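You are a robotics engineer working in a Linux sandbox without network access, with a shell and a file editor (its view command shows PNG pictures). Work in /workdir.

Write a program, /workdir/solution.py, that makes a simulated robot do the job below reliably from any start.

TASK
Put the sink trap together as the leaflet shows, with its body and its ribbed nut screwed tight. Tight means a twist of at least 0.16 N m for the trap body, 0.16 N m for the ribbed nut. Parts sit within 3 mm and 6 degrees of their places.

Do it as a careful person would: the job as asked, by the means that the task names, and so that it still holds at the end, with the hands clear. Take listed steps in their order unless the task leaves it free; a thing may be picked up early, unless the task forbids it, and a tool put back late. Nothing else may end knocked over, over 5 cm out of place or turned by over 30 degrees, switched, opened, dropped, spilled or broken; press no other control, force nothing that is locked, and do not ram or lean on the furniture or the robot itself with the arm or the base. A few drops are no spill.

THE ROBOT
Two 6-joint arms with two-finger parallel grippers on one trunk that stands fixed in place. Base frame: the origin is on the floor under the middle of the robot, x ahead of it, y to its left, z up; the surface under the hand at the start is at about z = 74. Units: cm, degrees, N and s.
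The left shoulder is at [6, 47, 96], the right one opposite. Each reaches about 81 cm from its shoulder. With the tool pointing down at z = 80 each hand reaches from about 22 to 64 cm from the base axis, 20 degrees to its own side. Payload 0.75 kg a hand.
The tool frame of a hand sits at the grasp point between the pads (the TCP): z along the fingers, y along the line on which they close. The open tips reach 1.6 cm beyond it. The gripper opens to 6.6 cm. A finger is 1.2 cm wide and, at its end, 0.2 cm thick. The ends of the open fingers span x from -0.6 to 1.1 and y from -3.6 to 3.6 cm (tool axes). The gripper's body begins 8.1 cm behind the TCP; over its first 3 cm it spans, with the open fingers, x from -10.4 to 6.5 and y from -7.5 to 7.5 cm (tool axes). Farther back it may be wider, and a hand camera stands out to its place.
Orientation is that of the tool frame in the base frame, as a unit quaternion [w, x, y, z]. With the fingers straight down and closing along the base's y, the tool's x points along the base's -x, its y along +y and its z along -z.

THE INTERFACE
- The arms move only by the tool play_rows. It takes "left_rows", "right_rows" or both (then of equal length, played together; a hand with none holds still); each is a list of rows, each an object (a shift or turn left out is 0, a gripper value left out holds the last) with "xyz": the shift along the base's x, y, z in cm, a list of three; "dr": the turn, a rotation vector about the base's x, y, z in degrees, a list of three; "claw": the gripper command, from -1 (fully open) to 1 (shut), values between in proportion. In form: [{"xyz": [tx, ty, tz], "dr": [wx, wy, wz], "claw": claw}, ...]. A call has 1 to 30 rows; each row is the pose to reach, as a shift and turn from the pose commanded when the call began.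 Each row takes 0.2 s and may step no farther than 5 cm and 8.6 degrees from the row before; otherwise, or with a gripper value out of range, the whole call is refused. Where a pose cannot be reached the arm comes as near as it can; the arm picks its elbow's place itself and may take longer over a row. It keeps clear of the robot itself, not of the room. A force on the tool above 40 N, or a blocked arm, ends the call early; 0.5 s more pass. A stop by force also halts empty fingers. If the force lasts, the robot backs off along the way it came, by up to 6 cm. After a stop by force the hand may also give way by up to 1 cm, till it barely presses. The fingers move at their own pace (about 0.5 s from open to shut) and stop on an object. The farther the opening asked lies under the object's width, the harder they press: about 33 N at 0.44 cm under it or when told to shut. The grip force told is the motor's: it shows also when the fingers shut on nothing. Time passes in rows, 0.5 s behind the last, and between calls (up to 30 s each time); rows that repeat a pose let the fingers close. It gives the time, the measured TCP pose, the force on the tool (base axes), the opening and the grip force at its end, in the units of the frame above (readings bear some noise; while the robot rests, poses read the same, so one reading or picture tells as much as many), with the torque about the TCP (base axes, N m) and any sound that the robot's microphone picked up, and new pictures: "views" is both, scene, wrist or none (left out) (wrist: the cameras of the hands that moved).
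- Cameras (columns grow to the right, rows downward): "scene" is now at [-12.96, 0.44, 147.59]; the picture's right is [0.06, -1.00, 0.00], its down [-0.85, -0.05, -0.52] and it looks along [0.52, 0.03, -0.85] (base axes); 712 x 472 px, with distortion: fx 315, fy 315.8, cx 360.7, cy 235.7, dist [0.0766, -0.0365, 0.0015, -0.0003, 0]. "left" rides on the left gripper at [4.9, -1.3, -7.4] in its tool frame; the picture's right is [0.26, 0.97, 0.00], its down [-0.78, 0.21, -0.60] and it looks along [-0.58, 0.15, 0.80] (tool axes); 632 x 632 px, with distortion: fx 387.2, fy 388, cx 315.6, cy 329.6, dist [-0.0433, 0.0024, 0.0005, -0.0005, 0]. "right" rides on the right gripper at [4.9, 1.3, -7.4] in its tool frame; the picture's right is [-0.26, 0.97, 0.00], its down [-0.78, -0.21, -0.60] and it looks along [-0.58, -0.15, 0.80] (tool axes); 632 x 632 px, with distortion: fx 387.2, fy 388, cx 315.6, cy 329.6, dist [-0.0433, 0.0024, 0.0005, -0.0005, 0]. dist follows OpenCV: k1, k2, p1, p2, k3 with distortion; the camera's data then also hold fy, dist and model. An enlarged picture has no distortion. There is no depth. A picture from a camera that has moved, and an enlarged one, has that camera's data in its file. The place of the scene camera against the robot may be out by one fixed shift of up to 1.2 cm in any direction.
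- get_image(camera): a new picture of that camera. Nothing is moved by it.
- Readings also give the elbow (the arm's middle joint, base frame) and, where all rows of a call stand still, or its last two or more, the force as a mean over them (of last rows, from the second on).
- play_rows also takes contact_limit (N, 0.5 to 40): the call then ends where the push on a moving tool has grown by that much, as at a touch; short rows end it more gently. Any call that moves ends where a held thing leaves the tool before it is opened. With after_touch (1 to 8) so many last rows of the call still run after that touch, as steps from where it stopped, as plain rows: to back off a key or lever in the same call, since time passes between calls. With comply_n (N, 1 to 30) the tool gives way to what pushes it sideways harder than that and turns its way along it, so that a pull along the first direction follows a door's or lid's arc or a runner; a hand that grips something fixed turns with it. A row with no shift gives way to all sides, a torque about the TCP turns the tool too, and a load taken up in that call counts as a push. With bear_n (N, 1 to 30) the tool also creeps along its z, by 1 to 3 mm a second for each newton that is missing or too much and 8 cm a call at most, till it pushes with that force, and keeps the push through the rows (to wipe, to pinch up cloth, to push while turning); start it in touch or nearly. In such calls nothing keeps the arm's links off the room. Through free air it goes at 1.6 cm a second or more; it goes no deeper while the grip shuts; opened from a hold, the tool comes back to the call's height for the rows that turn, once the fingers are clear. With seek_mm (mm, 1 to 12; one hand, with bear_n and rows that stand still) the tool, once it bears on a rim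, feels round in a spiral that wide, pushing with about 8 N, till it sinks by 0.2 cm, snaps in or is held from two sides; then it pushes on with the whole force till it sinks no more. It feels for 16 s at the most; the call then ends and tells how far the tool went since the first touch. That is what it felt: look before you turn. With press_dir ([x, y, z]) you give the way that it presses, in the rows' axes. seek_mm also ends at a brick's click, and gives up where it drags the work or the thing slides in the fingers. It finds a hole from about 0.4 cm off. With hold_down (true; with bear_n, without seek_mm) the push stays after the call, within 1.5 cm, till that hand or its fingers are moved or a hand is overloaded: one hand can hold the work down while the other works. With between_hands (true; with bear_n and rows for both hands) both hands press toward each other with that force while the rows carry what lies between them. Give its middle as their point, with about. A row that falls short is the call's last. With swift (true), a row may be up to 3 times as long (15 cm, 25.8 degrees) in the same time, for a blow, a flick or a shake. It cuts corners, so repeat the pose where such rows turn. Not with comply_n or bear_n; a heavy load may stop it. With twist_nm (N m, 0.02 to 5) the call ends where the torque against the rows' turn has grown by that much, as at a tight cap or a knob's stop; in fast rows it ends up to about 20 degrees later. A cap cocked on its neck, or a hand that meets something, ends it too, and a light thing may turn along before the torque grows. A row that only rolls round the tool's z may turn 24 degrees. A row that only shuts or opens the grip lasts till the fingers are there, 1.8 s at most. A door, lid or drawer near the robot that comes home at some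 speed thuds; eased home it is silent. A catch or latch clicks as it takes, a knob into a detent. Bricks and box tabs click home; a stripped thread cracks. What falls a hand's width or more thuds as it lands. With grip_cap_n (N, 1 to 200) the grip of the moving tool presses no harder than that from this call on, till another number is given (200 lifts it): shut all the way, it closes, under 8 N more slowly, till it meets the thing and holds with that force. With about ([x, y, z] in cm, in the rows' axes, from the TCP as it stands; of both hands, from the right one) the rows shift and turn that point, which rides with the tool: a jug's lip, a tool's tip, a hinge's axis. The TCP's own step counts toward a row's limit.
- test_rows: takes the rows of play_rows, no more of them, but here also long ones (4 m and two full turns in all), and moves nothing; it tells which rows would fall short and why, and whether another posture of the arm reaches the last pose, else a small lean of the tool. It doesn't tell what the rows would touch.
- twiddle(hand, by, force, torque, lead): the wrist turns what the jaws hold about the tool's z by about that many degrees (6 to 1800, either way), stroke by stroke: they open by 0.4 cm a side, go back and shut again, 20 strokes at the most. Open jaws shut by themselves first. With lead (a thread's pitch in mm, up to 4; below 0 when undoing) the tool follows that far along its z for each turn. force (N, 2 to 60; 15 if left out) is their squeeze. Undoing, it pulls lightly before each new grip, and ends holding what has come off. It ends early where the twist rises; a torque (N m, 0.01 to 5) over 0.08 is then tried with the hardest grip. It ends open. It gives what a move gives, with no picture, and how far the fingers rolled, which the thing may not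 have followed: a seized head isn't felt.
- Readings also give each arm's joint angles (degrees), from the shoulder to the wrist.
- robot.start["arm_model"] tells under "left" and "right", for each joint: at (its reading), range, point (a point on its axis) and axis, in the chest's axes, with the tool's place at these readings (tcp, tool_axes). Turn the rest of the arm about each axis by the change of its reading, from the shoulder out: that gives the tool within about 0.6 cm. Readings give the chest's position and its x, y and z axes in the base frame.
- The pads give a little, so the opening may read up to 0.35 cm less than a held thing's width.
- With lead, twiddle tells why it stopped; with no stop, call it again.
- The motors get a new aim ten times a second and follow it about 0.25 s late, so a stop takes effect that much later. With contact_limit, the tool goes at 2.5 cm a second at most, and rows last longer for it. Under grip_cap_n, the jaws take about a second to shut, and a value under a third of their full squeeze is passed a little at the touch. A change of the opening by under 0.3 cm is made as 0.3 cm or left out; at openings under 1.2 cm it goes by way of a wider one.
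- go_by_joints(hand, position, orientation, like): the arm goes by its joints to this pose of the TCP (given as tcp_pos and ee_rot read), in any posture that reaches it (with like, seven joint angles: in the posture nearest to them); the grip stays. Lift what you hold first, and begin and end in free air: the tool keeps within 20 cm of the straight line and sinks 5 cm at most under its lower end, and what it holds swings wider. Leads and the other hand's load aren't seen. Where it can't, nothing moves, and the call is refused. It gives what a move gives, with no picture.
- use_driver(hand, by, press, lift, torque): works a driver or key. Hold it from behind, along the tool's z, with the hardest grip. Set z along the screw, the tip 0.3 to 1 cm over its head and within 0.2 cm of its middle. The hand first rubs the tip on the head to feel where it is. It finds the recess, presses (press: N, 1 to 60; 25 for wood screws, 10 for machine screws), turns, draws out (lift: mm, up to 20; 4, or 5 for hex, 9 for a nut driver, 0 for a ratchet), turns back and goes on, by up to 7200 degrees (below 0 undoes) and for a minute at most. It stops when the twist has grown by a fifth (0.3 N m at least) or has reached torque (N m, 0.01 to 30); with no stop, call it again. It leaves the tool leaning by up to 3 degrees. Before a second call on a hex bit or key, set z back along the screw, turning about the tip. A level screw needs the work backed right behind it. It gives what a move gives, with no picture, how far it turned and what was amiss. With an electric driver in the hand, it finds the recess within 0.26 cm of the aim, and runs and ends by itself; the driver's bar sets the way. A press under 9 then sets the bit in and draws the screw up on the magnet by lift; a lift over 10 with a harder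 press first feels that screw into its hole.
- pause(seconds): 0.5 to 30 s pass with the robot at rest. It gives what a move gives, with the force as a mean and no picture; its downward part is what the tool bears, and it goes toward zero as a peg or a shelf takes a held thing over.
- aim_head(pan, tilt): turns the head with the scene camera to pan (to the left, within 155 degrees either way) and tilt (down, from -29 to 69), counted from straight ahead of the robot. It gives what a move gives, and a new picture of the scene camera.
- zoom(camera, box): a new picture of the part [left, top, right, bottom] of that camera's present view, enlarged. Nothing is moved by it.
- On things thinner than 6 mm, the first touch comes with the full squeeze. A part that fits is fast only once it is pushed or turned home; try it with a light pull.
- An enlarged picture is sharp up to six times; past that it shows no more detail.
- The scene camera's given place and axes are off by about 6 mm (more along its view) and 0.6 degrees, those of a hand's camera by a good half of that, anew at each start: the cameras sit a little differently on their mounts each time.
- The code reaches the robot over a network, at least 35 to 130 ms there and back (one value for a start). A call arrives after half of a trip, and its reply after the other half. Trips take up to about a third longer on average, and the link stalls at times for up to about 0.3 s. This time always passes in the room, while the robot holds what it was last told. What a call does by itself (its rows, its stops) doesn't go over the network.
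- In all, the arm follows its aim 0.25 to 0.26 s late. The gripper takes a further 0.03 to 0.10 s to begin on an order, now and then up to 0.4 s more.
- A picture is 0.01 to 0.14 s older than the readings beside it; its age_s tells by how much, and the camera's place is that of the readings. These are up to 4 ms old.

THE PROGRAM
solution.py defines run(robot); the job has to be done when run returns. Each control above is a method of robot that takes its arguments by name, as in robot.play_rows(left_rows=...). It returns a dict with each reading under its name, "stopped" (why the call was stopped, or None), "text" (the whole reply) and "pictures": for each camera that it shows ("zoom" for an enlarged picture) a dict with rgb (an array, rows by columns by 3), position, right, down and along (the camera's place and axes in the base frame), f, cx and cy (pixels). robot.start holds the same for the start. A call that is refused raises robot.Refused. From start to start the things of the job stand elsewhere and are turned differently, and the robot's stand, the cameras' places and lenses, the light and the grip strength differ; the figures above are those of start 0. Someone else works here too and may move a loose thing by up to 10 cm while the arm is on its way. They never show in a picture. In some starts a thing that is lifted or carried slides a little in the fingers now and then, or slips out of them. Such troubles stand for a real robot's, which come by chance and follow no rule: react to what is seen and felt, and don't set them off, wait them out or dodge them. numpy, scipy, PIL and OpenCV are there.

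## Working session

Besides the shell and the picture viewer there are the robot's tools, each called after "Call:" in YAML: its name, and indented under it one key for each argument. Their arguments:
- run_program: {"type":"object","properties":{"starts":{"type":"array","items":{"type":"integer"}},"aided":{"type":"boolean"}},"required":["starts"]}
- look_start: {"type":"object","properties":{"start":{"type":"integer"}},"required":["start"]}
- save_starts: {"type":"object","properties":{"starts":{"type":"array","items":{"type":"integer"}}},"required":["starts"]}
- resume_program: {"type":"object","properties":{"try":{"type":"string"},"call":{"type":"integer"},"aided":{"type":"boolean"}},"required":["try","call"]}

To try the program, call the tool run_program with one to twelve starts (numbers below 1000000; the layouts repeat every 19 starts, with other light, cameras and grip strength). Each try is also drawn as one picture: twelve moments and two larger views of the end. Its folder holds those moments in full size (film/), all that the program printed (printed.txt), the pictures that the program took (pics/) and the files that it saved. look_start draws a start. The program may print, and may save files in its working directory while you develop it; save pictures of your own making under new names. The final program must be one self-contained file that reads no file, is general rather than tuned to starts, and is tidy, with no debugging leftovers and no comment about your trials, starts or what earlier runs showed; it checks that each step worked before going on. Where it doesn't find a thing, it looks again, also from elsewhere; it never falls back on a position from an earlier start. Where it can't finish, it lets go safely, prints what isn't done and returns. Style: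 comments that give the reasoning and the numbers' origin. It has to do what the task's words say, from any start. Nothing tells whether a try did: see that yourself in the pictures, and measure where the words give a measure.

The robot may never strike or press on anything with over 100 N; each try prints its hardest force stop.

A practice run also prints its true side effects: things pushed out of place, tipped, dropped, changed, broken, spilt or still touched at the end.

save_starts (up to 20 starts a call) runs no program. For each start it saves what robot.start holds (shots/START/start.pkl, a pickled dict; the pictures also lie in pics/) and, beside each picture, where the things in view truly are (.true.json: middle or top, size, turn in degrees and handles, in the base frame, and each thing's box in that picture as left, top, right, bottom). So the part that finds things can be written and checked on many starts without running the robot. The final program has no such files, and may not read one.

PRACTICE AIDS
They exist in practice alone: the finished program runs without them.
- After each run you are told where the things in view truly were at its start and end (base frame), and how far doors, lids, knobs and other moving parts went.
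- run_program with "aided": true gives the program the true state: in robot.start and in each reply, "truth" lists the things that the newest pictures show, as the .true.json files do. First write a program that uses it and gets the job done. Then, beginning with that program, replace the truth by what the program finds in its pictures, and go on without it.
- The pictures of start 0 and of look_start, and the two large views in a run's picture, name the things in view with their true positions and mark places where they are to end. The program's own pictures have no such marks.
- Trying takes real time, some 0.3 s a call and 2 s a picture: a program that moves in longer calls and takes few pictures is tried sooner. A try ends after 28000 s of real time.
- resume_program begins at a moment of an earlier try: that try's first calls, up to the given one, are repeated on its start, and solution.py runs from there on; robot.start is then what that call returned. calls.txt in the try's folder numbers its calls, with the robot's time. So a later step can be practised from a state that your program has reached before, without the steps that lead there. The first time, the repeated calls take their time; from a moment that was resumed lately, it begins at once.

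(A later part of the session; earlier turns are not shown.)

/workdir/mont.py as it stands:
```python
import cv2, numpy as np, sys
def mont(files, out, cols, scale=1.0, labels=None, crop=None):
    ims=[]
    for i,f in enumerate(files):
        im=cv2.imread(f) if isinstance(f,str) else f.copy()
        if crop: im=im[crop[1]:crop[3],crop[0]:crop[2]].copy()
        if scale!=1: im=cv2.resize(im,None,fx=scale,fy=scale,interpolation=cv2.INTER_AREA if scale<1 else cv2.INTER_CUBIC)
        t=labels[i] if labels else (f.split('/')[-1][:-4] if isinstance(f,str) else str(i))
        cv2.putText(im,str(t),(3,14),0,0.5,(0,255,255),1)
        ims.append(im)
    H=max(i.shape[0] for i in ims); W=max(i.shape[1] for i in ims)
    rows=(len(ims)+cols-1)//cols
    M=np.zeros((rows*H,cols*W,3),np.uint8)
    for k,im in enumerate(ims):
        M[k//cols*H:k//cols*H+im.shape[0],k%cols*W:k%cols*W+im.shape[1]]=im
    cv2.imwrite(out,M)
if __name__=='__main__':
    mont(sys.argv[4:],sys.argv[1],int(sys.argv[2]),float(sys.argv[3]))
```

```bash
cd /workdir && sed -n 1,240p src/i_job.py
```

```text
# ------------------------------------------------------------------------------------------
# The job.
# ------------------------------------------------------------------------------------------
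# What each part goes onto, and the heights on that at which it enters and comes to rest.
JOINTS = {BASKET: (BOWL, 5.6, 0.35), SEAL: (BOWL, 5.6, 4.2), BODY: (BOWL, 5.6, 5.5), PIPE: (BODY, 8.0, 5.8),
          WASHER: (PIPE, 8.5, 2.2), NUT: (PIPE, 6.58, 1.9), SOCKET: (PIPE, 8.5, 6.7),
          GRID: (SOCKET, 4.0, 2.42), STOPPER: (GRID, 1.8, 0.25)}
THREADS, PITCH = {BODY: 0.9, NUT: 0.9}, 0.3     # how far the screwed parts sink, and in one turn
# For each ring: the radius of the tube that it goes over, how deep its far side is hooked behind
# that, by how much that side keeps clear on the way down, and how far it is then drawn beyond snug.
HOOKS = {SEAL: (2.5, 0.35, 0.15, 0.03), WASHER: (1.6, 0.2, 0.25, 0.17)}
# The task asks for 0.16 N m.  The roll joint's own friction adds up to 0.05 to the reading, and
# its noise is some 0.02, so a reading of 0.25 is safely tight, and 0.32 is aimed at.
TIGHT, FIRM = 0.25, 0.32
STROKE = 300        # degrees; the roll joint has 344
TRIES = 8           # for each step; setting a part down to take it anew is one of them


def seat_of(part):
    """The place on its support nearest to where a part is; a screwed one may be on its way down."""
    rest = JOINTS[part.shape][2]
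    height = np.clip(part.local[2, 3], rest - THREADS.get(part.shape, 0), rest)
    return pose(height * UP, yaw(bearing(part.local[:3, 0])))


class Job(Hands):
    def support(self, part):
        return self.parts[JOINTS[part.shape][0]]

    def top(self):
        """The point on the trap's axis that is level with its highest part."""
        height = max(apply(part.pose, part.shape.height * UP)[2] for part in self.trap())
        return np.r_[self.parts[BOWL].pose[:2, 3], height]

    def cameras(self, arm):
        return [arm.camera, self.scene if arm.other.parked else arm.other.camera]

    def prepare(self):
        for arm in self.arms:
            arm.settle()
            self.move(arm, arm.by_joints(arm.angles, arm.solve(arm.parking)))
            arm.parked = True
        self.find_board()
        self.survey()
        for arm in self.arms:
            self.calibrate(arm)
        self.find_board()       # the scene camera's error is known by now, too
        self.survey()
        # Each ring lies on two bars that run along x, 1 cm past it on either side.
        self.bars = [self.parts[ring].pose[:3, 3] + [(x * (ring.radius + 1), y * ring.radius, -0.1)
                                                     for x in np.linspace(-1, 1, 9) for y in (-0.42, 0.42)]
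                     for ring in RINGS if self.parts[ring].found]
        self.prepared = True

    def stand(self, bowl):
        """The trap is built where both hands reach it and have room; the bowl is taken there."""
        self.site = bowl.pose[:3, 3]
        best = min(self.places(1.0, -4.2), key=self.site_cost)
        # Moving it is worth a small gain at first, and only a large one once it is loaded.
        if lean(bowl.pose) > 3 or self.site_cost(self.site) > self.site_cost(best) + (4 if bowl.fitted else 0.7):
            goals = spins(pose(best))
            plan = self.plan(bowl, bowl.pose, goals, 0)
            if plan.arm or len(self.trap()) < 2:    # a loaded one that can't be taken is left where it is
                self.site, bowl.fitted = best, len(self.trap()) > 1
                return self.shift(bowl, plan if plan.arm else self.relay(bowl, goals))
        bowl.fitted = True

    def add(self, part):
        """Take a part to the trap, by way of the board if no one grip serves at both ends."""
        support, (_, entry, rest) = self.support(part), JOINTS[part.shape]
        if not self.stuck(part):
            goals = spins(upright(support.pose) @ pose((entry + 0.7 if part.shape in RINGS else rest) * UP))
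            lift = self.top()[2] + 2 - goals[0][2, 3]
            if part.shape is PIPE and lean(part.pose) > 45 and part.pose[0, 2] > 0:     # its ends are alike
                part.local = part.local @ pose(PIPE.height * UP, pitch(180))
            plan = self.plan(part, part.pose, goals, lift)
            # A cost of 6 is a grip with 6 mm of room, or at the limit of a joint and rolled as well.
            relay = self.relay(part, goals, lift, plan.cost - 2) if plan.cost > 6 else Plan()
            if relay.arm or not plan.arm:
                return self.shift(part, relay)
            arm = plan.arm
            self.pick(part, plan)
            self.go(arm, pose(lift * UP) @ plan.goal @ inverse(part.local), sinking=True)
            self.observe_from(arm.other, apply(support.pose, support.shape.height * UP))
            (self.hook if part.shape in RINGS else self.insert)(arm, plan.goal)
            self.release(arm, support)
            self.withdraw(arm)
            self.inspect(part, self.cameras(arm))
        # A seal that has stuck on the thread may look like one that is down, so it is always pushed.
        if self.stuck(part) and (part.shape is SEAL or not part.fitted):
            self.coax(part)
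        if not part.fitted:
            raise Trouble(f"the {part.shape.name} isn't in its place")

    def stuck(self, part):
        """Is this a ring that is nearly round its tube?  One that hangs beside it is taken up again."""
        middle = apply(part.local, part.shape.middle)
        return (part.shape in RINGS and part.carrier and lean(part.local) < 25
                and length(middle[:2]) < 0.55 and middle[2] < JOINTS[part.shape][1] + 0.45)

    def sight_support(self, views, support, shares=(1, 5)):
        """The trap is loose on the board and its upper parts have play, so a touch shifts them."""
        bowl = self.parts[BOWL]
        for share in shares:
            self.belief.loosen(bowl, [0.07 * share, 0.07 * share, 0, 0, 0, 0])
            if self.sight(views, support, [[0.01, 0.01, 0.01, 0.4 * share, 0.4 * share, 0]], support.local[:3, 3]):
                return True
        return False

    def aim(self, arm, shares=(1, 5)):
        """Measure the load against the mouth of its support, with both hands' cameras."""
        part, support = arm.load, self.support(arm.load)
        points = apply(support.pose, support.shape.skin)
        views = self.watch(arm, self.cameras(arm), corners(points[points[:, 2] > points[:, 2].max() - 6], 0.5))
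        if not views or not self.sight_support(views, support, shares):
            raise Trouble(f"the {part.shape.name} isn't seen over the {support.shape.name}")

    def insert(self, arm, goal):
        """Lower the load into its support.  The tightest fits have 0.5 mm of play, so it may land
        on the rim; then it goes up and tries again, later on a little off the measured axis."""
        part, support, (_, entry, rest) = arm.load, self.support(arm.load), JOINTS[arm.load.shape]

        def mark(height):
            return apply(support.pose, height * UP) + aside

        def sink(height, **options):
            return arm.glide(mark(height), part.local[:3, 3], **options)
        self.aim(arm)
        for aside in [0, 0, *(0.07 * heading(angle) for angle in range(0, 1000, 144))]:
            axes = turn(swing(goal[:3, 2], support.pose[:3, 2])) @ goal[:3, :3]
            self.move(arm, arm.run_up(pose(mark(entry + 1.3), axes) @ inverse(part.local)), sinking=True)
            sink(entry + 0.25)
            self.aim(arm)
            depth = max(entry - 0.6, rest)
            sink(depth)
            if part.pose[2, 3] < mark(depth)[2] + 0.25:
                # It is only let down, not pressed: the loose trap would rock.
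                return sink(rest + 0.1, within=0.1)
        raise Trouble(f"the {part.shape.name} doesn't go in")

    def hook_pose(self, arm, goal):
        """The tool's pose in which a ring is tilted by 8 mm across, its far side down behind the
        tube.  Also that side's inner edge in the tool frame, the way from it to the fingers (which
        is across the arm), and the tilt as a rotation vector."""
        ring, (tube, depth, _, _) = arm.load, HOOKS[arm.load.shape]
        rim = apply(self.support(ring).pose, JOINTS[ring.shape][1] * UP)
        pinched = unit(apply(inverse(ring.local), PINCH) * [1, 1, 0])
        way = np.cross(UP, heading(bearing(rim - arm.shoulder)))
        way *= np.sign(way @ goal[:3, :3] @ pinched)
        tilt = np.degrees(0.4 / tube) * np.cross(way, UP)
        tool = pose(axes=turn(tilt) @ yaw(bearing(way) - bearing(pinched))) @ inverse(ring.local)
        edge = apply(ring.local, -ring.shape.solids[0].start[:, 0].min() * pinched)
        return pose(rim - tube * way - depth * UP - apply(tool, edge)) @ tool, edge, way, tilt

    def hook(self, arm, goal):
        """A ring has 0.5 mm of play, and a finger inside it.  Its far side is hooked behind the tube
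        and drawn snug, which centres it.  Only if it is then seen round the tube is it let go.  That
        finger has to stay over the rim: caught between ring and tube, it would lift the ring off."""
        ring, support, entry = arm.load, self.support(arm.load), JOINTS[arm.load.shape][1]
        _, _, loose, snug = HOOKS[ring.shape]
        for _ in range(4):
            for height in (2.5, 1.3):
                self.aim(arm)
                tool, edge, way, tilt = self.hook_pose(arm, goal)
                hover = pose(height * UP - loose * way) @ tool
                self.move(arm, arm.straight(arm.pose, hover)[:-1] + arm.run_up(hover), sinking=True)
            arm.glide(apply(tool, edge) - loose * way, edge, within=0.05)
            arm.sidestep(apply(tool, edge) + snug * way, edge)
            if ring.shape is WASHER:
                # Small and tall, it would jam at this tilt, so it is rocked nearly level, with the
                # fingertips down on the rim.  Its far side is to stay 3.5 mm down.
                tips = skin(fingers_at(arm.width), np.eye(4))
                free = apply(inverse(ring.local), tips)[:, 2].min()
                vector = (np.clip(0.35 - free, 0.05, 0.4) / 0.8 - 1) * tilt
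                level = about(apply(arm.pose, edge), vector) @ arm.pose
                arm.rock(edge, vector, apply(level, tips)[:, 2].min() - apply(support.pose, entry * UP)[2])
            self.aim(arm, shares=(5,))
            over = inverse(support.pose) @ ring.pose
            if length(over[:2, 3]) < 0.2 and apply(over, ring.shape.skin)[:, 2].min() < entry - 0.12:
                return
            self.withdraw(arm, 2.5)
        raise Trouble(f"the {ring.shape.name} doesn't go over the {support.shape.name}")

    def coax(self, ring):
        """Bring down a ring that has stuck at a slant: the fingertips slide down both sides of the
        tube, one of them onto the ring's high side."""
        support, (_, entry, rest) = self.support(ring), JOINTS[ring.shape]
        width, low = 2 * HOOKS[ring.shape][0] + 0.2, heading(bearing(ring.pose[:3, 2]))
        tips = apply(support.pose, (rest + ring.shape.height + 0.45) * UP)
        tools = [pose(tips - axes @ PINCH, axes) for slant in (10, 20, 30) for side in range(0, 360, 15)
                 for axes in [yaw(side) @ pitch(-slant) @ DOWN]]
        choices = [(min(lean(ring.local) / 3, 3) * (1 - abs(tool[:3, 1] @ low)) + 2 * (1 + tool[2, 2]), tool, (), tool)
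                   for tool in tools]
        under = [part for part in self.trap() if part is not ring]
        _, tool, arm = min(((*Room(self, arm, under, [ring]).best(choices, width, entry - rest + 1), arm)
                            for arm in self.arms), key=lambda choice: choice[0])
        if tool is None:
            raise Trouble(f"there is no way to push the {ring.shape.name} down")

        def sink(height, aside):
            """The lowest corner of the fingertips is 0.45 cm under their middle."""
            self.go(arm, pose(apply(support.pose, (entry + 2.5) * UP) + aside - tips) @ tool, sinking=True)
            self.sight_support([self.picture(camera, corners(skin(ring.members, ring.pose), 3))
                                for camera in self.cameras(arm)], support)
            arm.glide(apply(support.pose, (entry + 0.6) * UP) + aside, PINCH)
            arm.glide(apply(support.pose, (height + 0.45) * UP) + aside, PINCH, within=0.06)
        if arm.other.parked:
            self.observe_from(arm.other, tips)
        if ring.shape is SEAL and length(ring.local[:2, 3]) > 0.15:
            # Its high side lies on the rim; it comes off that once the low side is flush with the bowl.
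            arm.open_to(WIDEST)
            sink(rest - 0.4, 0.2 * low)
            arm.open_to(2 * BOWL.radius - 0.15)
            arm.open_to(WIDEST)
            self.withdraw(arm, 4)
        arm.open_to(width)
        sink(rest + ring.shape.height, 0.04 * low)
        arm.open_to(width + 1.2)
        self.withdraw(arm, entry - rest + 1.5)
        self.inspect(ring, self.cameras(arm))

    def tinted(self, views, ring):
        """A ring's outline is much like that of what it lies against, so its colour has to tell: for
        each view, the share of its core line that looks more like the ring than like its support."""
        support, shares = self.support(ring), []
        expected = np.subtract(TINTS[ring.shape], TINTS[support.shape])
        core = apply(ring.pose, [WALLS[ring.shape] * heading(angle) + ring.shape.middle for angle in range(0, 360, 8)])
        for view in views:
            first, *others = self.in_the_way(view.camera, ring)
            shown = core[first.visible(view, core, others)]
            behind = support.thing().face(view, self.in_the_way(view.camera, support))
            if len(shown) > 5 and len(behind) > 3:
                tints = view.tints(shown) - view.tint(behind)
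                shares.append(np.mean(tint_misfit(tints, expected) < tint_misfit(tints, 0)))
        return shares or [0.0]

    def perch(self, views, part):
        """Measure a part that has stuck on its way in, or hangs on the rim.  Returns if it is there."""
```

```bash
cd /workdir && sed -n 241,440p src/i_job.py
```

```text
        (_, entry, rest), seat, middle = JOINTS[part.shape], seat_of(part)[:3, :3], part.shape.middle
        guesses = [pose(height * UP, seat) for height in np.arange(rest + 0.5, entry + 0.7, 0.5)]
        for (tilt, aside), angle, sunk in itertools.product(((14, 0.1), (26, 0.4), (42, 0.8)), range(0, 360, 30), (0, 0.6)):
            guesses.append(about(middle + entry * UP, tilt * heading(angle), aside * heading(angle - 90) - sunk * UP)
                           @ pose(entry * UP, seat))

        def colour():
            return np.mean(self.tinted(views, part)) if part.shape in RINGS else 1.0

        def promise(guess):
            part.local = guess
            slides = [slide_search(view, part.thing(), self.in_the_way(view.camera, part), 0.25) for view in views]
            return np.mean([found[0][0] if found else 0 for found in slides]) + colour()
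        before, outcomes = self.belief.copy(), []
        for guess in sorted(guesses, key=promise)[-6:]:
            self.belief.revert(before)
            if self.measure_from([guess], [0.25, 0.25, 0.3, 5, 5, 10], views, part) and colour() > 0.65:
                matches = [thing.match for view in views for thing in [self.fit(view, part)] if thing]
                outcomes.append((np.mean(matches or [0]) + colour(), self.belief.copy()))
        self.belief.revert(max(outcomes, key=lambda outcome: outcome[0])[1] if outcomes else before)
        return bool(outcomes)

    def inspect(self, part, cameras, leeway=1.0):
        """See whether a part is in its place on the trap, somewhere else on it, or not there."""
        support, (_, entry, rest) = self.support(part), JOINTS[part.shape]
        if part.carrier is not support:
            part.local, part.carrier = pose(rest * UP), support
        part.local, part.found = seat_of(part), True
        region = np.r_[skin(part.members, part.pose), skin(part.members, support.pose @ pose(entry * UP)),
                       apply(support.pose, support.shape.skin)]
        views = [self.picture(camera, corners(region, 0.8)) for camera in cameras]
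        self.sight_support(views, support)
        seated = (self.measure_from([part.local], [0.06, 0.06, 0.15, 1.5, 1.5, 6], views, part)
                  and (part.shape not in RINGS or min(self.tinted(views, part)) > 0.8))
        part.found = seated or self.perch(views, part)
        # The task allows 3 mm and 6 degrees; the rest is left for the measurement.
        miss = inverse(seat_of(part)) @ part.local
        part.fitted = part.found and length(miss[:3, 3]) < 0.25 * leeway and lean(miss) < 4.5 * leeway
        if not part.found:
            self.lose(part)

    def review(self, part):
        """After a mishap: has the part got onto the trap, and are the ones before it still on?
        Those were seen in their places before, so only a plain change counts."""
        cameras = [arm.camera for arm in self.arms if self.observe_from(arm, self.top() - 3 * UP)] or [self.scene]
        for camera in cameras:
            self.look_round(self.picture(camera))
        if part.carrier or not part.found:
            self.inspect(part, cameras)
        # Whatever is still on the trap shows that the parts under it are, too.
        for other in self.trap()[:0:-1]:
            if part.carrier or other.tight:
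                break
            self.inspect(other, cameras, leeway=2.5)
            part = other
        for arm in self.arms:
            self.park(arm)

    def screw(self, part):
        """Turn a part down its thread, stroke by stroke, with the tool upright on its axis."""
        arm = self.arms[np.argmin(self.reaches(part.pose[:3, 3]))]
        tips, home = PINCH * UP, JOINTS[part.shape][2] - THREADS[part.shape]

        def over(height, way=1):
            tool = pose(apply(part.pose, GRIPS[part.shape][1] * UP) + height * UP + tips, DOWN)
            return tool @ pose(axes=yaw(-way * STROKE / 2 - arm.solve(tool)[5] + arm.offset.value[5]))
        arm.open_to(opening(part.shape))
        self.go(arm, over(3))
        self.observe_from(arm.other, apply(part.pose, part.pivot))
        twist = 0.0
        for _ in range(8):      # three turns make four strokes
            self.inspect(part, self.cameras(arm))
            if not part.fitted:
                raise Trouble(f"the {part.shape.name} isn't on its thread")
            if twist > TIGHT and part.local[2, 3] < home + 0.2:
                break
            way = -1 if twist > TIGHT else 1        # one that binds before it is down is cocked
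            self.go(arm, over(2, way), sinking=True)
            arm.glide(apply(over(0, way), tips), tips)
            twist = self.stroke(arm, part, way)
            self.withdraw(arm, 2.6)
        else:
            raise Trouble(f"the {part.shape.name} doesn't get tight")
        part.tight = twist
        # At the last the whole trap turns on the board, and the outlet with it.
        body = self.parts[BODY]
        views = [self.picture(camera, corners(apply(body.pose, BODY.centre)[None], 8)) for camera in self.cameras(arm)]
        self.measure_from([seat_of(body) @ pose(axes=yaw(angle)) for angle in range(-90, 21, 15)],
                          [0.05, 0.05, 0.05, 0.3, 0.3, 6], views, body)
        self.withdraw(arm)

    def stroke(self, arm, part, way):
        """Grip, turn once and let go.  Returns the twist if the thread came to its end, else 0.
        No hand fits under this one to hold the bowl; pressed down with 18 N, its rubber foot
        holds about 0.25 N m, and then slips, so that the thread can't be overtightened."""
        arm.open_to(0.0)
        if not fits_width(arm, part.shape):
            raise Trouble(f"the fingers didn't get the {part.shape.name}")
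        start, twist = arm.read[5], 0.0
        step = way * STROKE / 5 * (ROLL + PITCH / 360 * arm.sinking(arm.angles))
        arm.send([arm.command + arm.push(18)] * 2)
        for _ in range(5):
            turned = arm.send([arm.command + step] * 2, twist_nm=0.25 if way > 0 else 0.5)
            if not turned or arm.twist > 0.2:
                twist = self.tighten(arm) if way > 0 else 0.0
                break
        arm.settle()
        arm.open_to(opening(part.shape))
        angle = arm.read[5] - start
        part.local = part.local @ pose(-angle / 360 * PITCH * UP, yaw(-angle))
        self.belief.loosen(self.parts[BOWL], [0.2, 0.2, 0, 0, 0, 0])
        return twist

    def tighten(self, arm):
        """Press harder, but well under the stop at 40 N, and tug in steps of 6 degrees; the foot
        creeps away from smaller ones.  Returns the mean of the two highest twists read."""
        arm.settle()
        arm.send([arm.command + arm.push(24)] * 2)
        twists = [0.0, 0.0]
        while (len(twists) < 8 and np.mean(twists[-2:]) < FIRM and arm.read[5] < HIGHEST[5] - 6
               and arm.send([arm.command + 6 * ROLL])):
            twists = sorted(twists + [arm.twist])
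        return float(np.mean(twists[-2:]))

    def left_to_do(self):
        """The steps that remain, in the leaflet's order, as (name, method, part)."""
        bowl = self.parts[BOWL]
        steps = [("stand the bowl", self.stand, bowl)] * (not bowl.fitted or length(bowl.pose[:3, 3] - self.site) > 3)
        for shape in PARTS[1:]:
            part = self.parts[shape]
            steps += [(f"fit the {shape.name}", self.add, part)] * (not part.fitted)
            steps += [(f"screw the {shape.name} tight", self.screw, part)] * (shape in THREADS and not part.tight)
        return steps

    def advance(self, troubled):
        """Look at how things stand, and do the next step."""
        if not self.prepared:
            return self.prepare()
        # The trap leaned under the touches of the last step; by now it stands straight again.
        bowl = self.parts[BOWL]
        if bowl.fitted and 1 < lean(bowl.pose) < 20:
            bowl.local = resting(BOWL, upright(bowl.pose)[:3, :3], bowl.pose[:3, 3])
            self.belief.forget(bowl, [0.4, 0.4, 0.02, 0.1, 0.1, 3])
        for part in self.trap()[1:]:
            part.local = seat_of(part)
            self.belief.forget(part, [0.02, 0.02, 0.02, 0.7, 0.7, 3], part.local[:3, 3])
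        self.survey()
        part = self.left_to_do()[0][2]
        if troubled and part is not bowl and bowl.found:
            self.review(part)
        for _, step, part in self.left_to_do()[:1]:
            # Even a part that isn't needed yet has to be found, or a hand might sweep it away.
            if any(other in (bowl, part) or not other.sought for other in self.missing()):
                self.comb()
            for needed in (bowl, part):
                if not needed.found:
                    raise Trouble(f"the {needed.shape.name} isn't to be found")
            # A part that stands within 2 cm of the trap would soon be out of the hands' reach.
            for other in self.parts.values() if part is not bowl else ():
                if (other.found and not other.carrier and other not in (part, bowl) and not other.shifted
                        and gap([(BOWL, np.eye(4))], bowl.pose, skin(other.members, other.pose)) < 2):
                    other.shifted = True
                    return self.shift(other, self.relay(other))
            step(part)

    def recover(self):
        for arm in self.arms:
            for anywhere in (False, False, True):
                with contextlib.suppress(Trouble):
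                    self.free(arm, anywhere)
                    break

    def work(self, troubled=False):
        tries = collections.Counter()
        while self.left_to_do() and tries[name := self.left_to_do()[0][0]] < TRIES:
            tries[name] += 1
            try:
                self.advance(troubled)
                troubled = False
            except Trouble as trouble:
                print(f"To {name}: {trouble}.")
                troubled = True
                if self.board is not None:
                    self.recover()
        for arm in self.arms if self.board is not None else ():
            with contextlib.suppress(Trouble):
                self.park(arm)


def run(robot):
    job = Job(robot)
    job.work()
    if job.left_to_do():
        print("Not done:", ", ".join(name for name, _, _ in job.left_to_do()) + ".")
    else:
        print("The trap is together; the twists read", ", ".join(
            f"{job.parts[shape].tight:.2f} N m at the {shape.name}" for shape in THREADS) + ".")
```

```bash
cd /workdir && cat lg.sh; cat pm.py; N=80 W=200 ./lg.sh 049_start50 | tail -80; ls runs/049_start50 | head
```

```text
#!/bin/bash
# lg.sh RUNDIR-suffix [pattern to drop] : compact log
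d=$(ls -d /workdir/runs/*$1 | tail -1); echo $d; grep -v "${2:-^     m \|^    glide}" $d/out.txt | cut -c1-${W:-200} | tail -${N:-100}
# pm.py RUN a b [cols scale] : montage of the pictures of calls a..b
import sys,glob,pickle,os
from mont import mont
d=sorted(glob.glob('runs/*'+sys.argv[1]))[-1]
log=pickle.load(open(d+'/log.pkl','rb'))
fs=sorted(glob.glob(d+'/pics/*.png'),key=lambda f:int(os.path.basename(f).split('_')[0]))
fs=[f for f in fs if not os.path.basename(f).startswith('000_')]
calls=[i for i,(n,k,c) in enumerate(log) if i and c['pictures']]
fs=fs[-len(calls):]
off=int(os.environ.get('OFF',0))
want=[]
for a in sys.argv[2].split(','):
    lo,hi=(a.split('-')*2)[:2]; want+=list(range(int(lo),int(hi)+1))
sel=[(i+off,f) for i,f in zip(calls,fs) if i+off in want]
print(len(calls),len(fs),[(i,os.path.basename(f)) for i,f in sel])
mont([f for _,f in sel],'v/m.png',int(sys.argv[3]) if len(sys.argv)>3 else 4,float(sys.argv[4]) if len(sys.argv)>4 else 0.55,labels=[i for i,_ in sel])
/workdir/runs/049_start50
== stand the bowl  t 2.3 n 2 (call 2)
  search 11 bowl[46.59  1.44] l0 bask[57.61 33.32] l2 seal[33.49 16.35] l0 body[40.53 22.07] l89 pipe[54.01 11.78] l0 wash[ 34.05 -13.81] l3 nut[ 47.73 -31.4 ] l0 sock[48.44 -8.98] l0 grid[ 42.73 -40.
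  board [43.5  3. ] boar[43.0, 1.5] t0 z74.0? [-0.52  0.32 -0.01  6.34  0.98 -7.23] [ 1.08  0.31 -2.27 -2.53  1.9  -2.44]
  errors bow[0.5 1.4] bas[0.6 1.9] sea[0.1 1.3] pip[0.4 1.6] was[0.6 1.1] nut[0.9 1.2] soc[0.6 1.3] gri[0.9 1.1] sto[0.7 1.1]
== stand the bowl  t 77.0 n 35 (call 35)
  pick bowl left cost 2.0 slant 25 q [-46.  47.  73.  -5.  35.  11.] -> [-63.  36.  95.   8.  24. -15.] [31.7   0.02 74.8 ] bowl[47.0, 1.5] t0 z74.8?
  held 54 5.6 lean 0.4 bowl[47.0, 1.5] t0 z76.6
== stand the bowl  t 120.4 n 66 (call 66)
== fit the basket  t 131.0 n 73 (call 73)
  pick basket left cost 0.7 slant 25 q [-12.  34.  93.  -8.  30.  12.] -> [-62.  32.  95.   1.  28.  -2.] [31.56  0.14 75.16] bask[57.5, 32.8] t0 z74.8
  held 90 0.84 lean 1.0 bask[57.5, 32.9] t1 z76.5
   aim 95 [-0.7  -0.31  7.05] lean 1.1 bask[30.6, -0.6] t1 z81.7 bowl[31.2, -1.0] t0 z74.8
   aim 102 [-0.03  0.06  5.78] lean 0.5 bask[31.2, -1.0] t0 z80.5 bowl[31.2, -1.0] t0 z74.8
  inspect 116 basket True True [ 0.11 -0.08  0.42] lean 1.5 bask[31.2, -1.0] t0 z75.2 bowl[31.2, -1.0] t0 z74.8
== fit the seal  t 192.0 n 117 (call 117)
  pick seal left cost 0.3 slant 10 q [-50.  27. 114.   0.  30.  -3.] -> [-65.  39.  77.   0.  54.  -2.] [31.49 -0.21 81.11] seal[34.5, 16.5] t0 z75.6
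  held 135 0.28 lean 1.4 seal[34.2, 16.5] t1 z77.6
   aim 140 [-0.16 -0.18  8.73] lean 0.7 seal[31.0, -1.0] t1 z83.5 bowl[31.2, -1.0] t0 z74.8
   aim 143 [0.11 0.01 8.19] lean 9.3 seal[31.3, -1.1] t10 z82.3 bowl[31.2, -1.0] t0 z74.8
   aim 153 [-0.08 -0.    5.5 ] lean 9.7 seal[31.2, -1.0] t10 z79.6 bowl[31.2, -1.0] t0 z74.8
  inspect 157 seal True False [-0.02 -0.01  4.84] lean 11.3 seal[31.2, -1.0] t12 z78.8 bowl[31.2, -1.0] t0 z74.8
  inspect 174 seal True True [ 0.   -0.05  4.24] lean 1.4 seal[31.1, -1.0] t0 z79.0 bowl[31.1, -1.0] t0 z74.8
== fit the body  t 279.8 n 175 (call 175)
  pick body left cost 5.7 slant 75 q [-27.  50.  66.  -6.  78. -22.] -> [-40.  53.  70. -73.  89. 124.] [31.4  -0.2  80.33] body[45.3, 23.2] t90 z73.7
  held 197 3.84 lean 90.4 body[45.3, 23.4] t90 z75.5
   aim 203 [0.1  0.01 8.87] lean 0.6 body[32.0, -2.4] t0 z83.6 bowl[31.1, -1.0] t0 z74.8
   aim 209 [-0.    0.09  5.9 ] lean 0.8 body[32.0, -2.2] t0 z80.6 bowl[31.1, -1.0] t0 z74.8
  inspect 215 body True True [0.01 0.04 5.57] lean 0.7 body[32.1, -2.3] t0 z80.3 bowl[31.3, -1.1] t0 z74.8
== screw the body tight  t 353.4 n 216 (call 216)
  inspect 231 body True True [-0.    0.01  5.51] lean 0.1 body[32.1, -2.3] t0 z80.3 bowl[31.3, -1.1] t0 z74.8
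  stroke 246 1 0.00 -150:0.07/9 -150:0.01/23 -91:0.16/27 -31:0.07/28 29:0.03/26 89:0.10/20 149:0.08/19 149:-0.02/4 149:0.00/5
  inspect 249 body True True [ 0.02 -0.01  5.28] lean 0.5 body[32.7, -0.4] t0 z80.1 bowl[31.2, -0.5] t0 z74.8
  TROUBLE 259 the fingers didn't get the body
== screw the body tight (again)  t 459.8 n 266 (call 266)
  inspect 281 body True True [-0.04 -0.03  5.19] lean 0.7 body[32.8, -0.6] t0 z80.1 bowl[31.4, -0.6] t0 z74.8
  inspect 290 body True True [-0.    0.03  5.19] lean 0.1 body[32.8, -0.6] t0 z80.1 bowl[31.4, -0.6] t0 z74.8
  stroke 305 1 0.00 150:0.03/6 150:-0.04/20 90:-0.00/21 30:-0.01/23 -30:0.04/23 -90:0.01/20 -150:-0.00/20 -150:-0.01/8 -150:-0.02/7
  inspect 308 body True True [-0.01  0.    4.99] lean 0.5 body[32.1, 0.8] t0 z79.8 bowl[31.3, -0.5] t0 z74.8
  stroke 325 1 0.00 150:-0.03/11 149:-0.07/21 90:-0.01/22 30:0.01/19 -30:0.04/28 -90:0.04/25 -150:-0.00/24 -150:0.02/8 -150:-0.03/8
  inspect 328 body True True [-0.02  0.02  4.73] lean 0.5 body[30.6, 0.9] t0 z79.6 bowl[31.3, -0.4] t0 z74.8
  stroke 350 1 0.34 149:0.01/7 149:-0.08/21 90:0.00/25 30:0.06/21 -30:0.00/22 -90:0.12/23 -149:0.24/19 -149:-0.07/3 -149:-0.02/25 -154:0.25/18 -159:0.37/21 -166:0.32/23 -166:-0.07/4 -165:-0.04/3
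  inspect 353 body True True [-0.01 -0.01  4.55] lean 0.6 body[29.9, 0.2] t0 z79.4 bowl[31.3, 0.1] t0 z74.8
== fit the pipe  t 652.8 n 357 (call 357)
  pick pipe left cost 0.3 slant 25 q [-35.  43.  77.  -3.  35.   7.] -> [-60.  22.  92.  -4.  41.   9.] [31.39  0.86 85.15] pipe[54.4, 11.7] t0 z74.8
  held 379 3.08 lean 0.4 pipe[54.4, 11.8] t0 z76.5
   aim 383 [-0.08 -0.13  9.32] lean 0.2 pipe[31.2, 0.1] t0 z88.7 body[29.9, 0.2] t0 z79.4
   aim 389 [-0.   -0.02  8.19] lean 0.3 pipe[31.3, 0.1] t1 z87.5 body[29.9, 0.2] t0 z79.4
  inspect 401 pipe True True [0.03 0.04 5.82] lean 0.3 pipe[31.3, 0.0] t0 z85.2 body[29.9, 0.2] t0 z79.4
== fit the washer  t 727.3 n 402 (call 402)
  pick washer right cost 0.4 slant 10 q [ 49.  31. 105.  -3.  35.   5.] -> [61. 32. 63. -1. 75.  6.] [31.39  0.91 94.4 ] wash[34.5, -13.5] t0 z75.6
  TROUBLE 415 the hand met something at the washer
== fit the washer (again)  t 756.1 n 420 (call 420)
  inspect 432 pipe True True [0.02 0.03 5.75] lean 0.3 pipe[31.3, 0.0] t0 z85.2 body[29.9, 0.2] t0 z79.4
  pick washer right cost 0.4 slant 10 q [ 49.  31. 105.  -3.  35.   5.] -> [61. 31. 64. -1. 75.  5.] [31.14  0.77 94.35] wash[34.5, -13.5] t0 z75.6
  TROUBLE 442 the hand met something at the washer
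== fit the washer (again)  t 807.5 n 447 (call 447)
  inspect 459 pipe True True [0.02 0.03 5.77] lean 0.3 pipe[31.3, 0.0] t0 z85.2 body[29.9, 0.2] t0 z79.4
  pick washer right cost 0.3 slant 10 q [ 48.  31. 105.  -2.  34.   2.] -> [61. 31. 64. -1. 75.  4.] [31.11  0.75 94.34] wash[34.5, -13.5] t0 z75.6
  TROUBLE 469 the hand met something at the washer
== fit the washer (again)  t 858.3 n 474 (call 474)
  inspect 485 pipe True True [0.02 0.03 5.77] lean 0.2 pipe[31.3, 0.0] t0 z85.2 body[29.9, 0.2] t0 z79.4
  pick washer right cost 0.4 slant 10 q [ 52.  31. 106.   1.  33.  -6.] -> [64. 31. 64.  1. 75. -3.] [31.11  0.72 94.34] wash[34.5, -13.5] t0 z75.6
  TROUBLE 494 the hand met something at the washer
== fit the washer (again)  t 907.3 n 499 (call 499)
  inspect 511 pipe True True [0.02 0.04 5.79] lean 0.1 pipe[31.3, 0.0] t0 z85.2 body[29.9, 0.2] t0 z79.4
  pick washer right cost 0.3 slant 10 q [ 48.  31. 106.  -1.  33.   1.] -> [61. 31. 64. -1. 75.  3.] [31.17  0.79 94.41] wash[34.5, -13.4] t0 z75.6
  TROUBLE 521 the hand met something at the washer
== fit the washer (again)  t 958.2 n 526 (call 526)
  inspect 538 pipe True True [0.02 0.03 5.78] lean 0.2 pipe[31.3, 0.0] t0 z85.2 body[29.9, 0.2] t0 z79.4
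  pick washer right cost 0.3 slant 10 q [ 53.  31. 106.  -0.  33.  -2.] -> [64. 31. 64. -0. 75.  1.] [31.13  0.75 94.36] wash[34.5, -13.4] t0 z75.6
  TROUBLE 548 the hand met something at the washer
== fit the washer (again)  t 1009.7 n 553 (call 553)
  inspect 564 pipe True True [0.06 0.03 5.8 ] lean 0.2 pipe[31.3, 0.0] t0 z85.2 body[29.9, 0.2] t0 z79.4
  pick washer right cost 0.3 slant 10 q [ 53.  31. 106.  -1.  33.   0.] -> [64. 32. 63. -0. 75.  2.] [31.09  0.77 94.38] wash[34.5, -13.3] t0 z75.6
  TROUBLE 573 the hand met something at the washer
== fit the washer (again)  t 1059.3 n 578 (call 578)
  inspect 589 pipe True True [0.02 0.03 5.79] lean 0.1 pipe[31.3, 0.0] t0 z85.2 body[29.9, 0.2] t0 z79.4
  pick washer right cost 0.3 slant 10 q [ 53.  31. 106.   0.  33.  -4.] -> [64. 32. 63.  0. 75. -1.] [31.16  0.83 94.4 ] wash[34.4, -13.2] t0 z75.6
  TROUBLE 599 the hand met something at the washer
calls.txt
film
film.png
insp_0114_basket.pkl
insp_0155_seal.pkl
insp_0172_seal.pkl
insp_0213_body.pkl
insp_0229_body.pkl
insp_0247_body.pkl
insp_0279_body.pkl
```

```bash
cd /workdir && cat rec.py; cat t20.py; cat t21.py; cat t23.py
```

```text
# ---- dev only: recorder / checkpoints / logging
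import pickle, os, glob, io, traceback, time as _time
np.set_printoptions(precision=2,suppress=True,linewidth=220)
DRAW=False; TROUBLED=False
def LOG(*a): print(*a,file=open('out.txt','a'))
class Rec:
    def __init__(s,robot):
        s.r=robot; s.start=robot.start; s.Refused=robot.Refused; s.log=[]; s.truth={}; s.n=0; s.t=0; s.fmax=0; s.keep('start',{},robot.start)
    def keep(s,name,kw,r):
        c=dict(r); c['pictures']={k:{a:b for a,b in p.items() if a!='rgb'} for k,p in r.get('pictures',{}).items()}; c.pop('text',None)
        s.log.append((name,kw,c)); s.t=r.get('time_s',s.t)
        for t in r.get('truth') or []: s.truth[t['name'].split()[-1]]=dict(t,n=s.n)
        for l in (r.get('text') or '').split('\n'):
            if any(w in l for w in ('sound','heard','thud','crack','click')) or (l.startswith('stopped') and 'torque grew' not in l): LOG('  !!',s.n,name,l[:200])
    def __getattr__(s,name):
        def call(**kw):
            s.n+=1
            try: r=getattr(s.r,name)(**kw)
            except s.Refused as e: LOG('  !! refused',s.n,name,str(e)[:300]); raise
            s.keep(name,kw,r); return r
        return call
    def save(s): pickle.dump(s.log,open('log.pkl','wb'))
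def _named():
    d={k:v for k,v in globals().items() if isinstance(v,(Shape,type))}
    d['F1'],d['F-1']=FINGERS[1],FINGERS[-1]; return d
def dump(W,what,name):
    ids={id(v):k for k,v in _named().items() if not isinstance(v,type) or v.__module__==World.__module__}; ids[id(W.robot)]='robot'
    class P(pickle.Pickler):
        def persistent_id(s,o): return ids.get(id(o))
        def reducer_override(s,o):
            if id(type(o)) in ids and not isinstance(o,type):
                d=dict(o.__dict__)
                if isinstance(o,View): d['_edges']={}; d['_layers']={}; d['rgb']=None
                return object.__new__,(type(o),),d
            return NotImplemented
    P(open(name,'wb')).dump(what)
def undump(name,robot):
    d=_named(); d['robot']=robot
    class U(pickle.Unpickler):
        def persistent_load(s,k): return d[k]
    return U(open(name,'rb')).load()
def checkpoint(W,label):
    W.arms[0].call(W.robot.pause,seconds=0.5)
    r=W.robot; key='%.2f_%.2f_%.2f'%(r.t,*r.log[-1][2]['left_tcp_pos'][:2])
    dump(W,(W,r.truth,r.n),f'state_{key}.pkl'); LOG('== %s  t %.1f n %d (call %d)'%(label,r.t,r.n,len(r.log)-1))
def restore(robot):
    if not robot.start.get('time_s'): return None
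    key='%.2f_%.2f_%.2f'%(robot.start['time_s'],*robot.start['left_tcp_pos'][:2]); fs=sorted(glob.glob(f'/workdir/runs/*/state_{key}.pkl'))
    if not fs: fs=sorted(glob.glob('/workdir/runs/*/state_%.2f_*.pkl'%robot.start['time_s']))
    W,T,n=undump(fs[-1],robot); robot.truth={**T,**robot.truth}; robot.n=n
    for a in W.arms: a.note(robot.start)
    return W
def tr(W,*names):
    return ' '.join('%s%s t%d z%.1f%s'%(n[:4],t['centre'][:2],t['tilt'],t['foot_top_z'][0],'' if W.robot.n-t['n']<4 else '?') for n in names for t in [W.robot.truth.get(n)] if t)
def _wrap(cls,name):
    def deco(f):
        old=getattr(cls,name); setattr(cls,name,lambda self,*a,**k: f(old,self,*a,**k))
    return deco
@_wrap(World,'fit')
def _(old,self,view,part):
    t=old(self,view,part); self._fit=t and (t.match,t.seen); return t
@_wrap(World,'measure')
def _(old,self,view,part):
    before=part.pose; ok=old(self,view,part); d=Thing(part.members,before).motion_to(part.pose)
    LOG('     m',self.robot.n,view.camera.name,part.shape.name,{True:'+',False:'-',None:'?'}[ok],'%.2f/%.0f'%(self._fit or (0,0)),d[:3],'rot %.1f lean %.1f'%(length(d[3:]),lean(part.pose)),part.pose[:3,3])
    view.pose=view.camera.pose
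    if DRAW or ok is False:
        im=cv2.cvtColor(view.rgb,cv2.COLOR_RGB2BGR)
        for u,v in part.thing().outline(view,self.in_the_way(view.camera,part))[1]: cv2.circle(im,(int(u*8),int(v*8)),6,(0,0,255),-1,16,3)
        cv2.imwrite('m%04d_%s_%s.jpg'%(self.robot.n,view.camera.name,part.shape.name),im)
    return ok
@_wrap(World,'search')
def _(old,self,views,parts,**k):
    old(self,views,parts,**k)
    if parts: LOG('  search',self.robot.n,*['%s%s l%.0f'%(p.shape.name[:4],p.pose[:2,3],lean(p.pose)) if p.found else '**'+p.shape.name for p in parts])
@_wrap(Arm,'shift')
def _(old,self,steps,**k):
    old(self,steps,**k)
    if getattr(self,'_goal',None) is not None:
        self._trace.append('%.0f,%.0f,%.0f(%.0f|%.0f)'%(*(100*(self._goal[0]-apply(self.pose,self._goal[1]))@yaw(self.angles[0])),100*self.behind(),self.force[2]))
@_wrap(Arm,'glide')
def _(old,self,goal,point,**k):
    self._goal=(goal,point); self._trace=['%.0f,%.0f,%.0f(|%.0f)'%(*(100*(goal-apply(self.pose,point))@yaw(self.angles[0])),self.force[2])]
    ok=old(self,goal,point,**k); self._goal=None
    LOG('    glide',self.robot.n,ok,*self._trace); return ok
@_wrap(Hands,'pick')
def _(old,self,part,plan):
    g=plan.grip; LOG('  pick',part.shape.name,plan.arm.side,'cost %.1f slant %.0f'%(plan.cost,-np.degrees(np.arctan2(g[2,0],-g[2,2]))),'q',plan.arm.solve(part.pose@g).round(0),'->',plan.arm.solve(plan.goal@g).round(0),plan.goal[:3,3],tr(self,part.shape.name))
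    old(self,part,plan); LOG('  held',self.robot.n,plan.arm.width,'lean %.1f'%lean(part.pose),tr(self,part.shape.name))
@_wrap(Job,'aim')
def _(old,self,arm,**k):
    old(self,arm,**k); p=arm.load; s=self.support(p); rel=inverse(s.pose)@p.pose
    LOG('   aim',self.robot.n,rel[:3,3]@s.pose[:3,:3].T@yaw(arm.angles[0]),'lean %.1f'%lean(rel),tr(self,p.shape.name,s.shape.name))
@_wrap(Job,'inspect')
def _(old,self,part,cameras,**k):
    dump(self,(self,part,cameras,len(self.robot.log)),'insp_%04d_%s.pkl'%(self.robot.n,part.shape.name))
    old(self,part,cameras,**k); LOG('  inspect',self.robot.n,part.shape.name,part.found,part.fitted,part.local[:3,3],'lean %.1f'%lean(part.local),tr(self,part.shape.name,self.support(part).shape.name))
@_wrap(Job,'stroke')
def _(old,self,arm,part,way):
    k=len(self.robot.log); t=old(self,arm,part,way)
    LOG('  stroke',self.robot.n,way,'%.2f'%t,*['%.0f:%.2f/%.0f'%(c[arm.side+'_joint angles'][6],-Rotation.from_quat(np.roll(c[arm.side+'_ee_rot'],-1)).as_matrix()[:,2]@c[arm.side+'_torque'],length(c[arm.side+'_force'])) for _,_,c in self.robot.log[k:]]); return t
@_wrap(Job,'advance')
def _(old,self,troubled):
    checkpoint(self,self.left_to_do()[0][0]+(' (again)' if troubled else ''))
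    try: old(self,troubled)
    except Trouble as e: LOG('  TROUBLE',self.robot.n,e); raise
@_wrap(Job,'prepare')
def _(old,self):
    old(self); LOG('  board',self.board.mean(0),tr(self,'board'),*[a.offset.value for a in self.arms])
    LOG('  errors',*['%s%s'%(s.name[:3],(p.pose[:2,3]-self.robot.truth[s.name]['centre'][:2]).round(1)) for s,p in self.parts.items() if s.name in self.robot.truth and s is not BODY])
_Job=Job
def run(robot):
    robot=Rec(robot); t0=_time.time()
    try:
        job=restore(robot) or Job(robot); job.work(*[True]*(TROUBLED and bool(robot.start.get('time_s'))))
        print('left:',[n for n,_,_ in job.left_to_do()][:1],'twists',[round(job.parts[s].tight,2) for s in THREADS],'calls',robot.n,'t',robot.t,'real %.0f'%(_time.time()-t0))
    except Exception: LOG(traceback.format_exc()); print(traceback.format_exc()[-600:])
    finally: robot.save()
# search test on the survey of a recorded run (state after prepare): t20.py RUN [part]
import sys,glob,os,time
from rp import Player,End
exec(''.join(open(f).read() for f in sorted(glob.glob('/workdir/src/*.py')))+open('rec.py').read())
LOG=lambda *a:None
def load(d):
    f=sorted(glob.glob(d+'/state_*.pkl'),key=lambda f:float(os.path.basename(f).split('_')[1]))[1]
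    p=Player(d); r=Rec(p); W,T,n=undump(f,r); p.k=n+1
    for q in W.parts.values(): q.denied=[]; q.sought=False
    return W,T
def draw(view,things,name,crop=None):
    im=cv2.cvtColor(view.rgb,cv2.COLOR_RGB2BGR)
    for t,c in things:
        for u,v in t.outline(view,(),4)[1]: cv2.circle(im,(int(u*8),int(v*8)),4,c,-1,16,3)
    cv2.imwrite(name,im)
def view_at(W,d,call):
    p=Player(d); n,k,c=p.log[call]
    for a in W.arms: a.note([r for _,_,r in p.log[:call+1] if 'left_ee_rot' in r][-1])
    name,pic=list(c['pictures'].items())[0]
    view=View(dict(pic,rgb=cv2.imread(p.files[call])[:,:,::-1].copy()))
    view.camera={'left':W.arms[0].camera,'right':W.arms[1].camera,'scene':W.scene}[k['camera']]; view.pose=view.camera.pose
    return view
def panel(view,t,size=400,half=None):
    _,px,n,w=t.outline(view,(),4); m=nearest_edges(view,px,n,0.02*view.scale(t.middle)+.7)[1]
    half=half or int(view.scale(t.middle)*t.shape.size*1.3)
    u,v=view.project(t.middle)[0].astype(int); k=size/2/half
    M=np.array([[k,0,size/2-k*u],[0,k,size/2-k*v]])
    im=cv2.warpAffine(cv2.cvtColor(view.rgb,cv2.COLOR_RGB2BGR),M,(size,size),flags=cv2.INTER_CUBIC); raw=im.copy()
    for p,q in zip(px,m): cv2.circle(im,tuple((M@[*p,1]).astype(int)),1,(0,int(255*q),int(255*(1-q))),-1)
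    e=view.edges(1); s=cv2.warpAffine((saturate(np.sqrt(e[...,0]+e[...,2]))*255).astype(np.uint8),M,(size,size))
    return np.hstack([raw,im,cv2.cvtColor(s,cv2.COLOR_GRAY2BGR)])
if __name__=='__main__':
  for d in sorted(glob.glob('runs/*'+sys.argv[1])):
    W,T=load(d); views=W.tiles(); name=(sys.argv[2:] or ['body'])[0]
    part=[p for s,p in W.parts.items() if s.name==name][0]; part.found=False
    [v.blank([skin(o.members,o.pose) for o in W.parts.values() if o.found]) for v in views]
    t0=time.time(); fits=sorted(W.candidates(views,part,2.0),key=lambda f:-f[0])
    print(d,T[name]['centre'],T[name]['tilt'],'%.1fs'%(time.time()-t0))
    for m,_,t,v in fits[:8]: print('   %.2f match %.2f least %.2f seen %.0f'%(m,t.match,t.least_match,t.seen),t.middle,'lean %.0f bear %.0f outlet z %.2f'%(lean(t.pose),bearing(t.pose[:3,2]),t.pose[2,0]),'tint',v.tint(t.face(v))-v.tint(W.places(2,-1)))
from t20 import *
d='runs/049_start68'; W,T=load(d); part=W.parts[BODY]; ims=[]
for call in (63,69,39):
    view=view_at(W,d,call)
    A=yaw(23)@turn([93,0,0])@yaw(-20); at=pose(np.array([55.7,30,77.2])-A@[1.43,0,4],A)
    t=Thing(part.members,at); others=W.in_the_way(view.camera,part)
    print([round(m,2) for m,_ in slide_search(view,t,(),2,grain=.17)],[round(m,2) for m,_ in slide_search(view,t,(),2)])
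    locate(view,t,others,np.diag(np.square([.5,.5,.2,4,4,4])))
    print(call,'match %.2f seen %.0f'%(t.match,t.seen),t.middle,'lean %.0f bear %.0f outlet z %.2f'%(lean(t.pose),bearing(t.pose[:3,2]),t.pose[2,0]),'tint',view.tint(t.face(view))-view.tint(W.places(2,-1)),'median',[np.sqrt(np.median(e[...,0]+e[...,2])).round(2) for e in (view.edges(1),view.edges(2))])
    ims.append(panel(view,t))
    view.blank([skin([m],o.pose) for o in others for m in o.members]); t0=time.time()
    for m,_,t,v in sorted(W.candidates([view],part,12),key=lambda f:-f[0])[:4]: print('   %.2f match %.2f least %.2f seen %.0f'%(m,t.match,t.least_match,t.seen),t.middle,'lean %.0f bear %.0f outlet z %.2f'%(lean(t.pose),bearing(t.pose[:3,2]),t.pose[2,0]))
    print(time.time()-t0)
cv2.imwrite('v/m.png',np.vstack(ims))
# full search regression on recorded surveys
from t20 import *
from multiprocessing import Pool
def truepose(t):
    c=np.array(t['centre'])
    if not t['name'].endswith('body') or t['tilt']<45: return pose([c[0],c[1],t['foot_top_z'][0]])
    A=yaw(t['yaw'])@turn([90,0,0])@yaw(-11)
    return pose(c-A@[1.43,0,4],A)
def one(d):
    try: W,T=load(d); views=W.tiles()
    except BaseException as e: return d+' skip %r'%e
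    T=dict(T,**W.robot.truth); t0=time.time()
    for p in W.parts.values(): p.found=False
    cand=W.candidates; allf=[]
    def spy(v,p,m):
        f=list(cand(v,p,m)); allf.extend(f); return f
    W.candidates=spy; W.search(views,W.missing()); first=[p.shape.name for p in W.missing()]; W.search(views,W.missing()); out=[]
    e=np.median([p.pose[:3,3]-truepose(T[s.name])[:3,3] for s,p in W.parts.items()],0)
    for s,p in W.parts.items():
        TT=truepose(T[s.name])
        good=lambda P: length((P[:3,3]-TT[:3,3]-e)[:2])<1.5 and (P[:3,2]@TT[:3,2]>.9) and (s is not BODY or P[:3,0]@TT[:3,0]>.9)
        tr=max([f[0] for f in allf if f[1] is p and good(f[2].pose)]+[0])
        out.append('%s%s %.0f'%('' if p.found and good(p.pose) else '**',s.name[:3],100*tr)+('' if not p.found or good(p.pose) else '(WRONG %s %.0f)'%(p.pose[:3,3]-TT[:3,3]-e,lean(p.pose))))
    return '%s %.0fs scale %.1f %s %s'%(d[-11:],time.time()-t0,min(min(views,key=lambda v:v.off_middle(q)).scale(q) for q in W.places(8,2)),' '.join(out),first)
with Pool(2) as p:
    for l in p.imap(one,sorted(sum([glob.glob('runs/'+a) for a in sys.argv[1:]],[]))): print(l,flush=True)
```

```bash
cd /workdir && grep -n "glide 41[0-9]\|glide 44[0-9]\| m 40[0-9]\| m 41[0-9]" runs/049_start50/out.txt | cut -c1-260; python3 pm.py 049_start50 403-420,437-442 4 0.6; ls runs/049_start50/film
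```

```text
351:     m 401 left body + 0.44/38 [0.03 0.05 0.  ] rot 0.2 lean 0.2 [31.41  1.05 79.41]
352:     m 401 right body + 0.74/72 [-0.01 -0.02 -0.01] rot 0.1 lean 0.2 [31.41  1.04 79.4 ]
353:     m 401 left pipe + 0.55/26 [-0.02 -0.02 -0.03] rot 0.3 lean 0.5 [31.38  1.01 85.17]
354:     m 401 right pipe + 0.82/25 [ 0.03 -0.01  0.05] rot 0.4 lean 0.4 [31.4   0.98 85.22]
357:     m 408 scene bowl + 0.78/15 [-0.08 -0.13 -0.  ] rot 0.1 lean 0.5 [31.3   0.9  74.78]
358:     m 408 scene washer + 0.70/29 [0. 0. 0.] rot 0.0 lean 1.4 [ 34.49 -12.7   75.65]
359:     m 408 scene nut + 0.78/49 [-0.01 -0.   -0.  ] rot 0.0 lean 0.2 [ 48.14 -30.2   74.8 ]
360:     m 408 scene socket + 0.73/66 [ 0.  0. -0.] rot 0.0 lean 0.0 [48.86 -7.92 74.78]
361:     m 408 scene grid + 0.74/50 [ 0.01 -0.   -0.01] rot 0.0 lean 0.8 [ 43.49 -39.98  74.64]
362:     m 408 scene stopper + 0.80/34 [-0.  0. -0.] rot 0.0 lean 0.0 [ 35.74 -19.93  74.81]
364:     m 411 right washer + 0.95/24 [ 0.   -0.   -0.01] rot 0.2 lean 1.2 [ 34.49 -12.7   75.64]
365:     m 413 right washer + 0.87/19 [ 0.03  0.05 -0.01] rot 0.2 lean 1.0 [ 34.52 -12.65  75.63]
366:    glide 415 False -1,-8,-118(|2) 6,8,-79(-4|4) 6,5,-67(16|9)
410:    glide 442 False 5,1,-116(|3) 2,-0,-80(-4|4) 3,-1,-67(15|8) 2,-0,-65(39|15)
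192 192 [(405, '449_zoom.png'), (406, '450_zoom.png'), (407, '451_zoom.png'), (408, '452_zoom.png'), (411, '455_zoom.png'), (413, '457_zoom.png'), (437, '483_zoom.png'), (439, '485_zoom.png')]
00_0s.png
01_58s.png
02_92s.png
03_139s.png
04_197s.png
05_276s.png
06_347s.png
07_493s.png
08_677s.png
09_840s.png
10_991s.png
11_1114s.png
```

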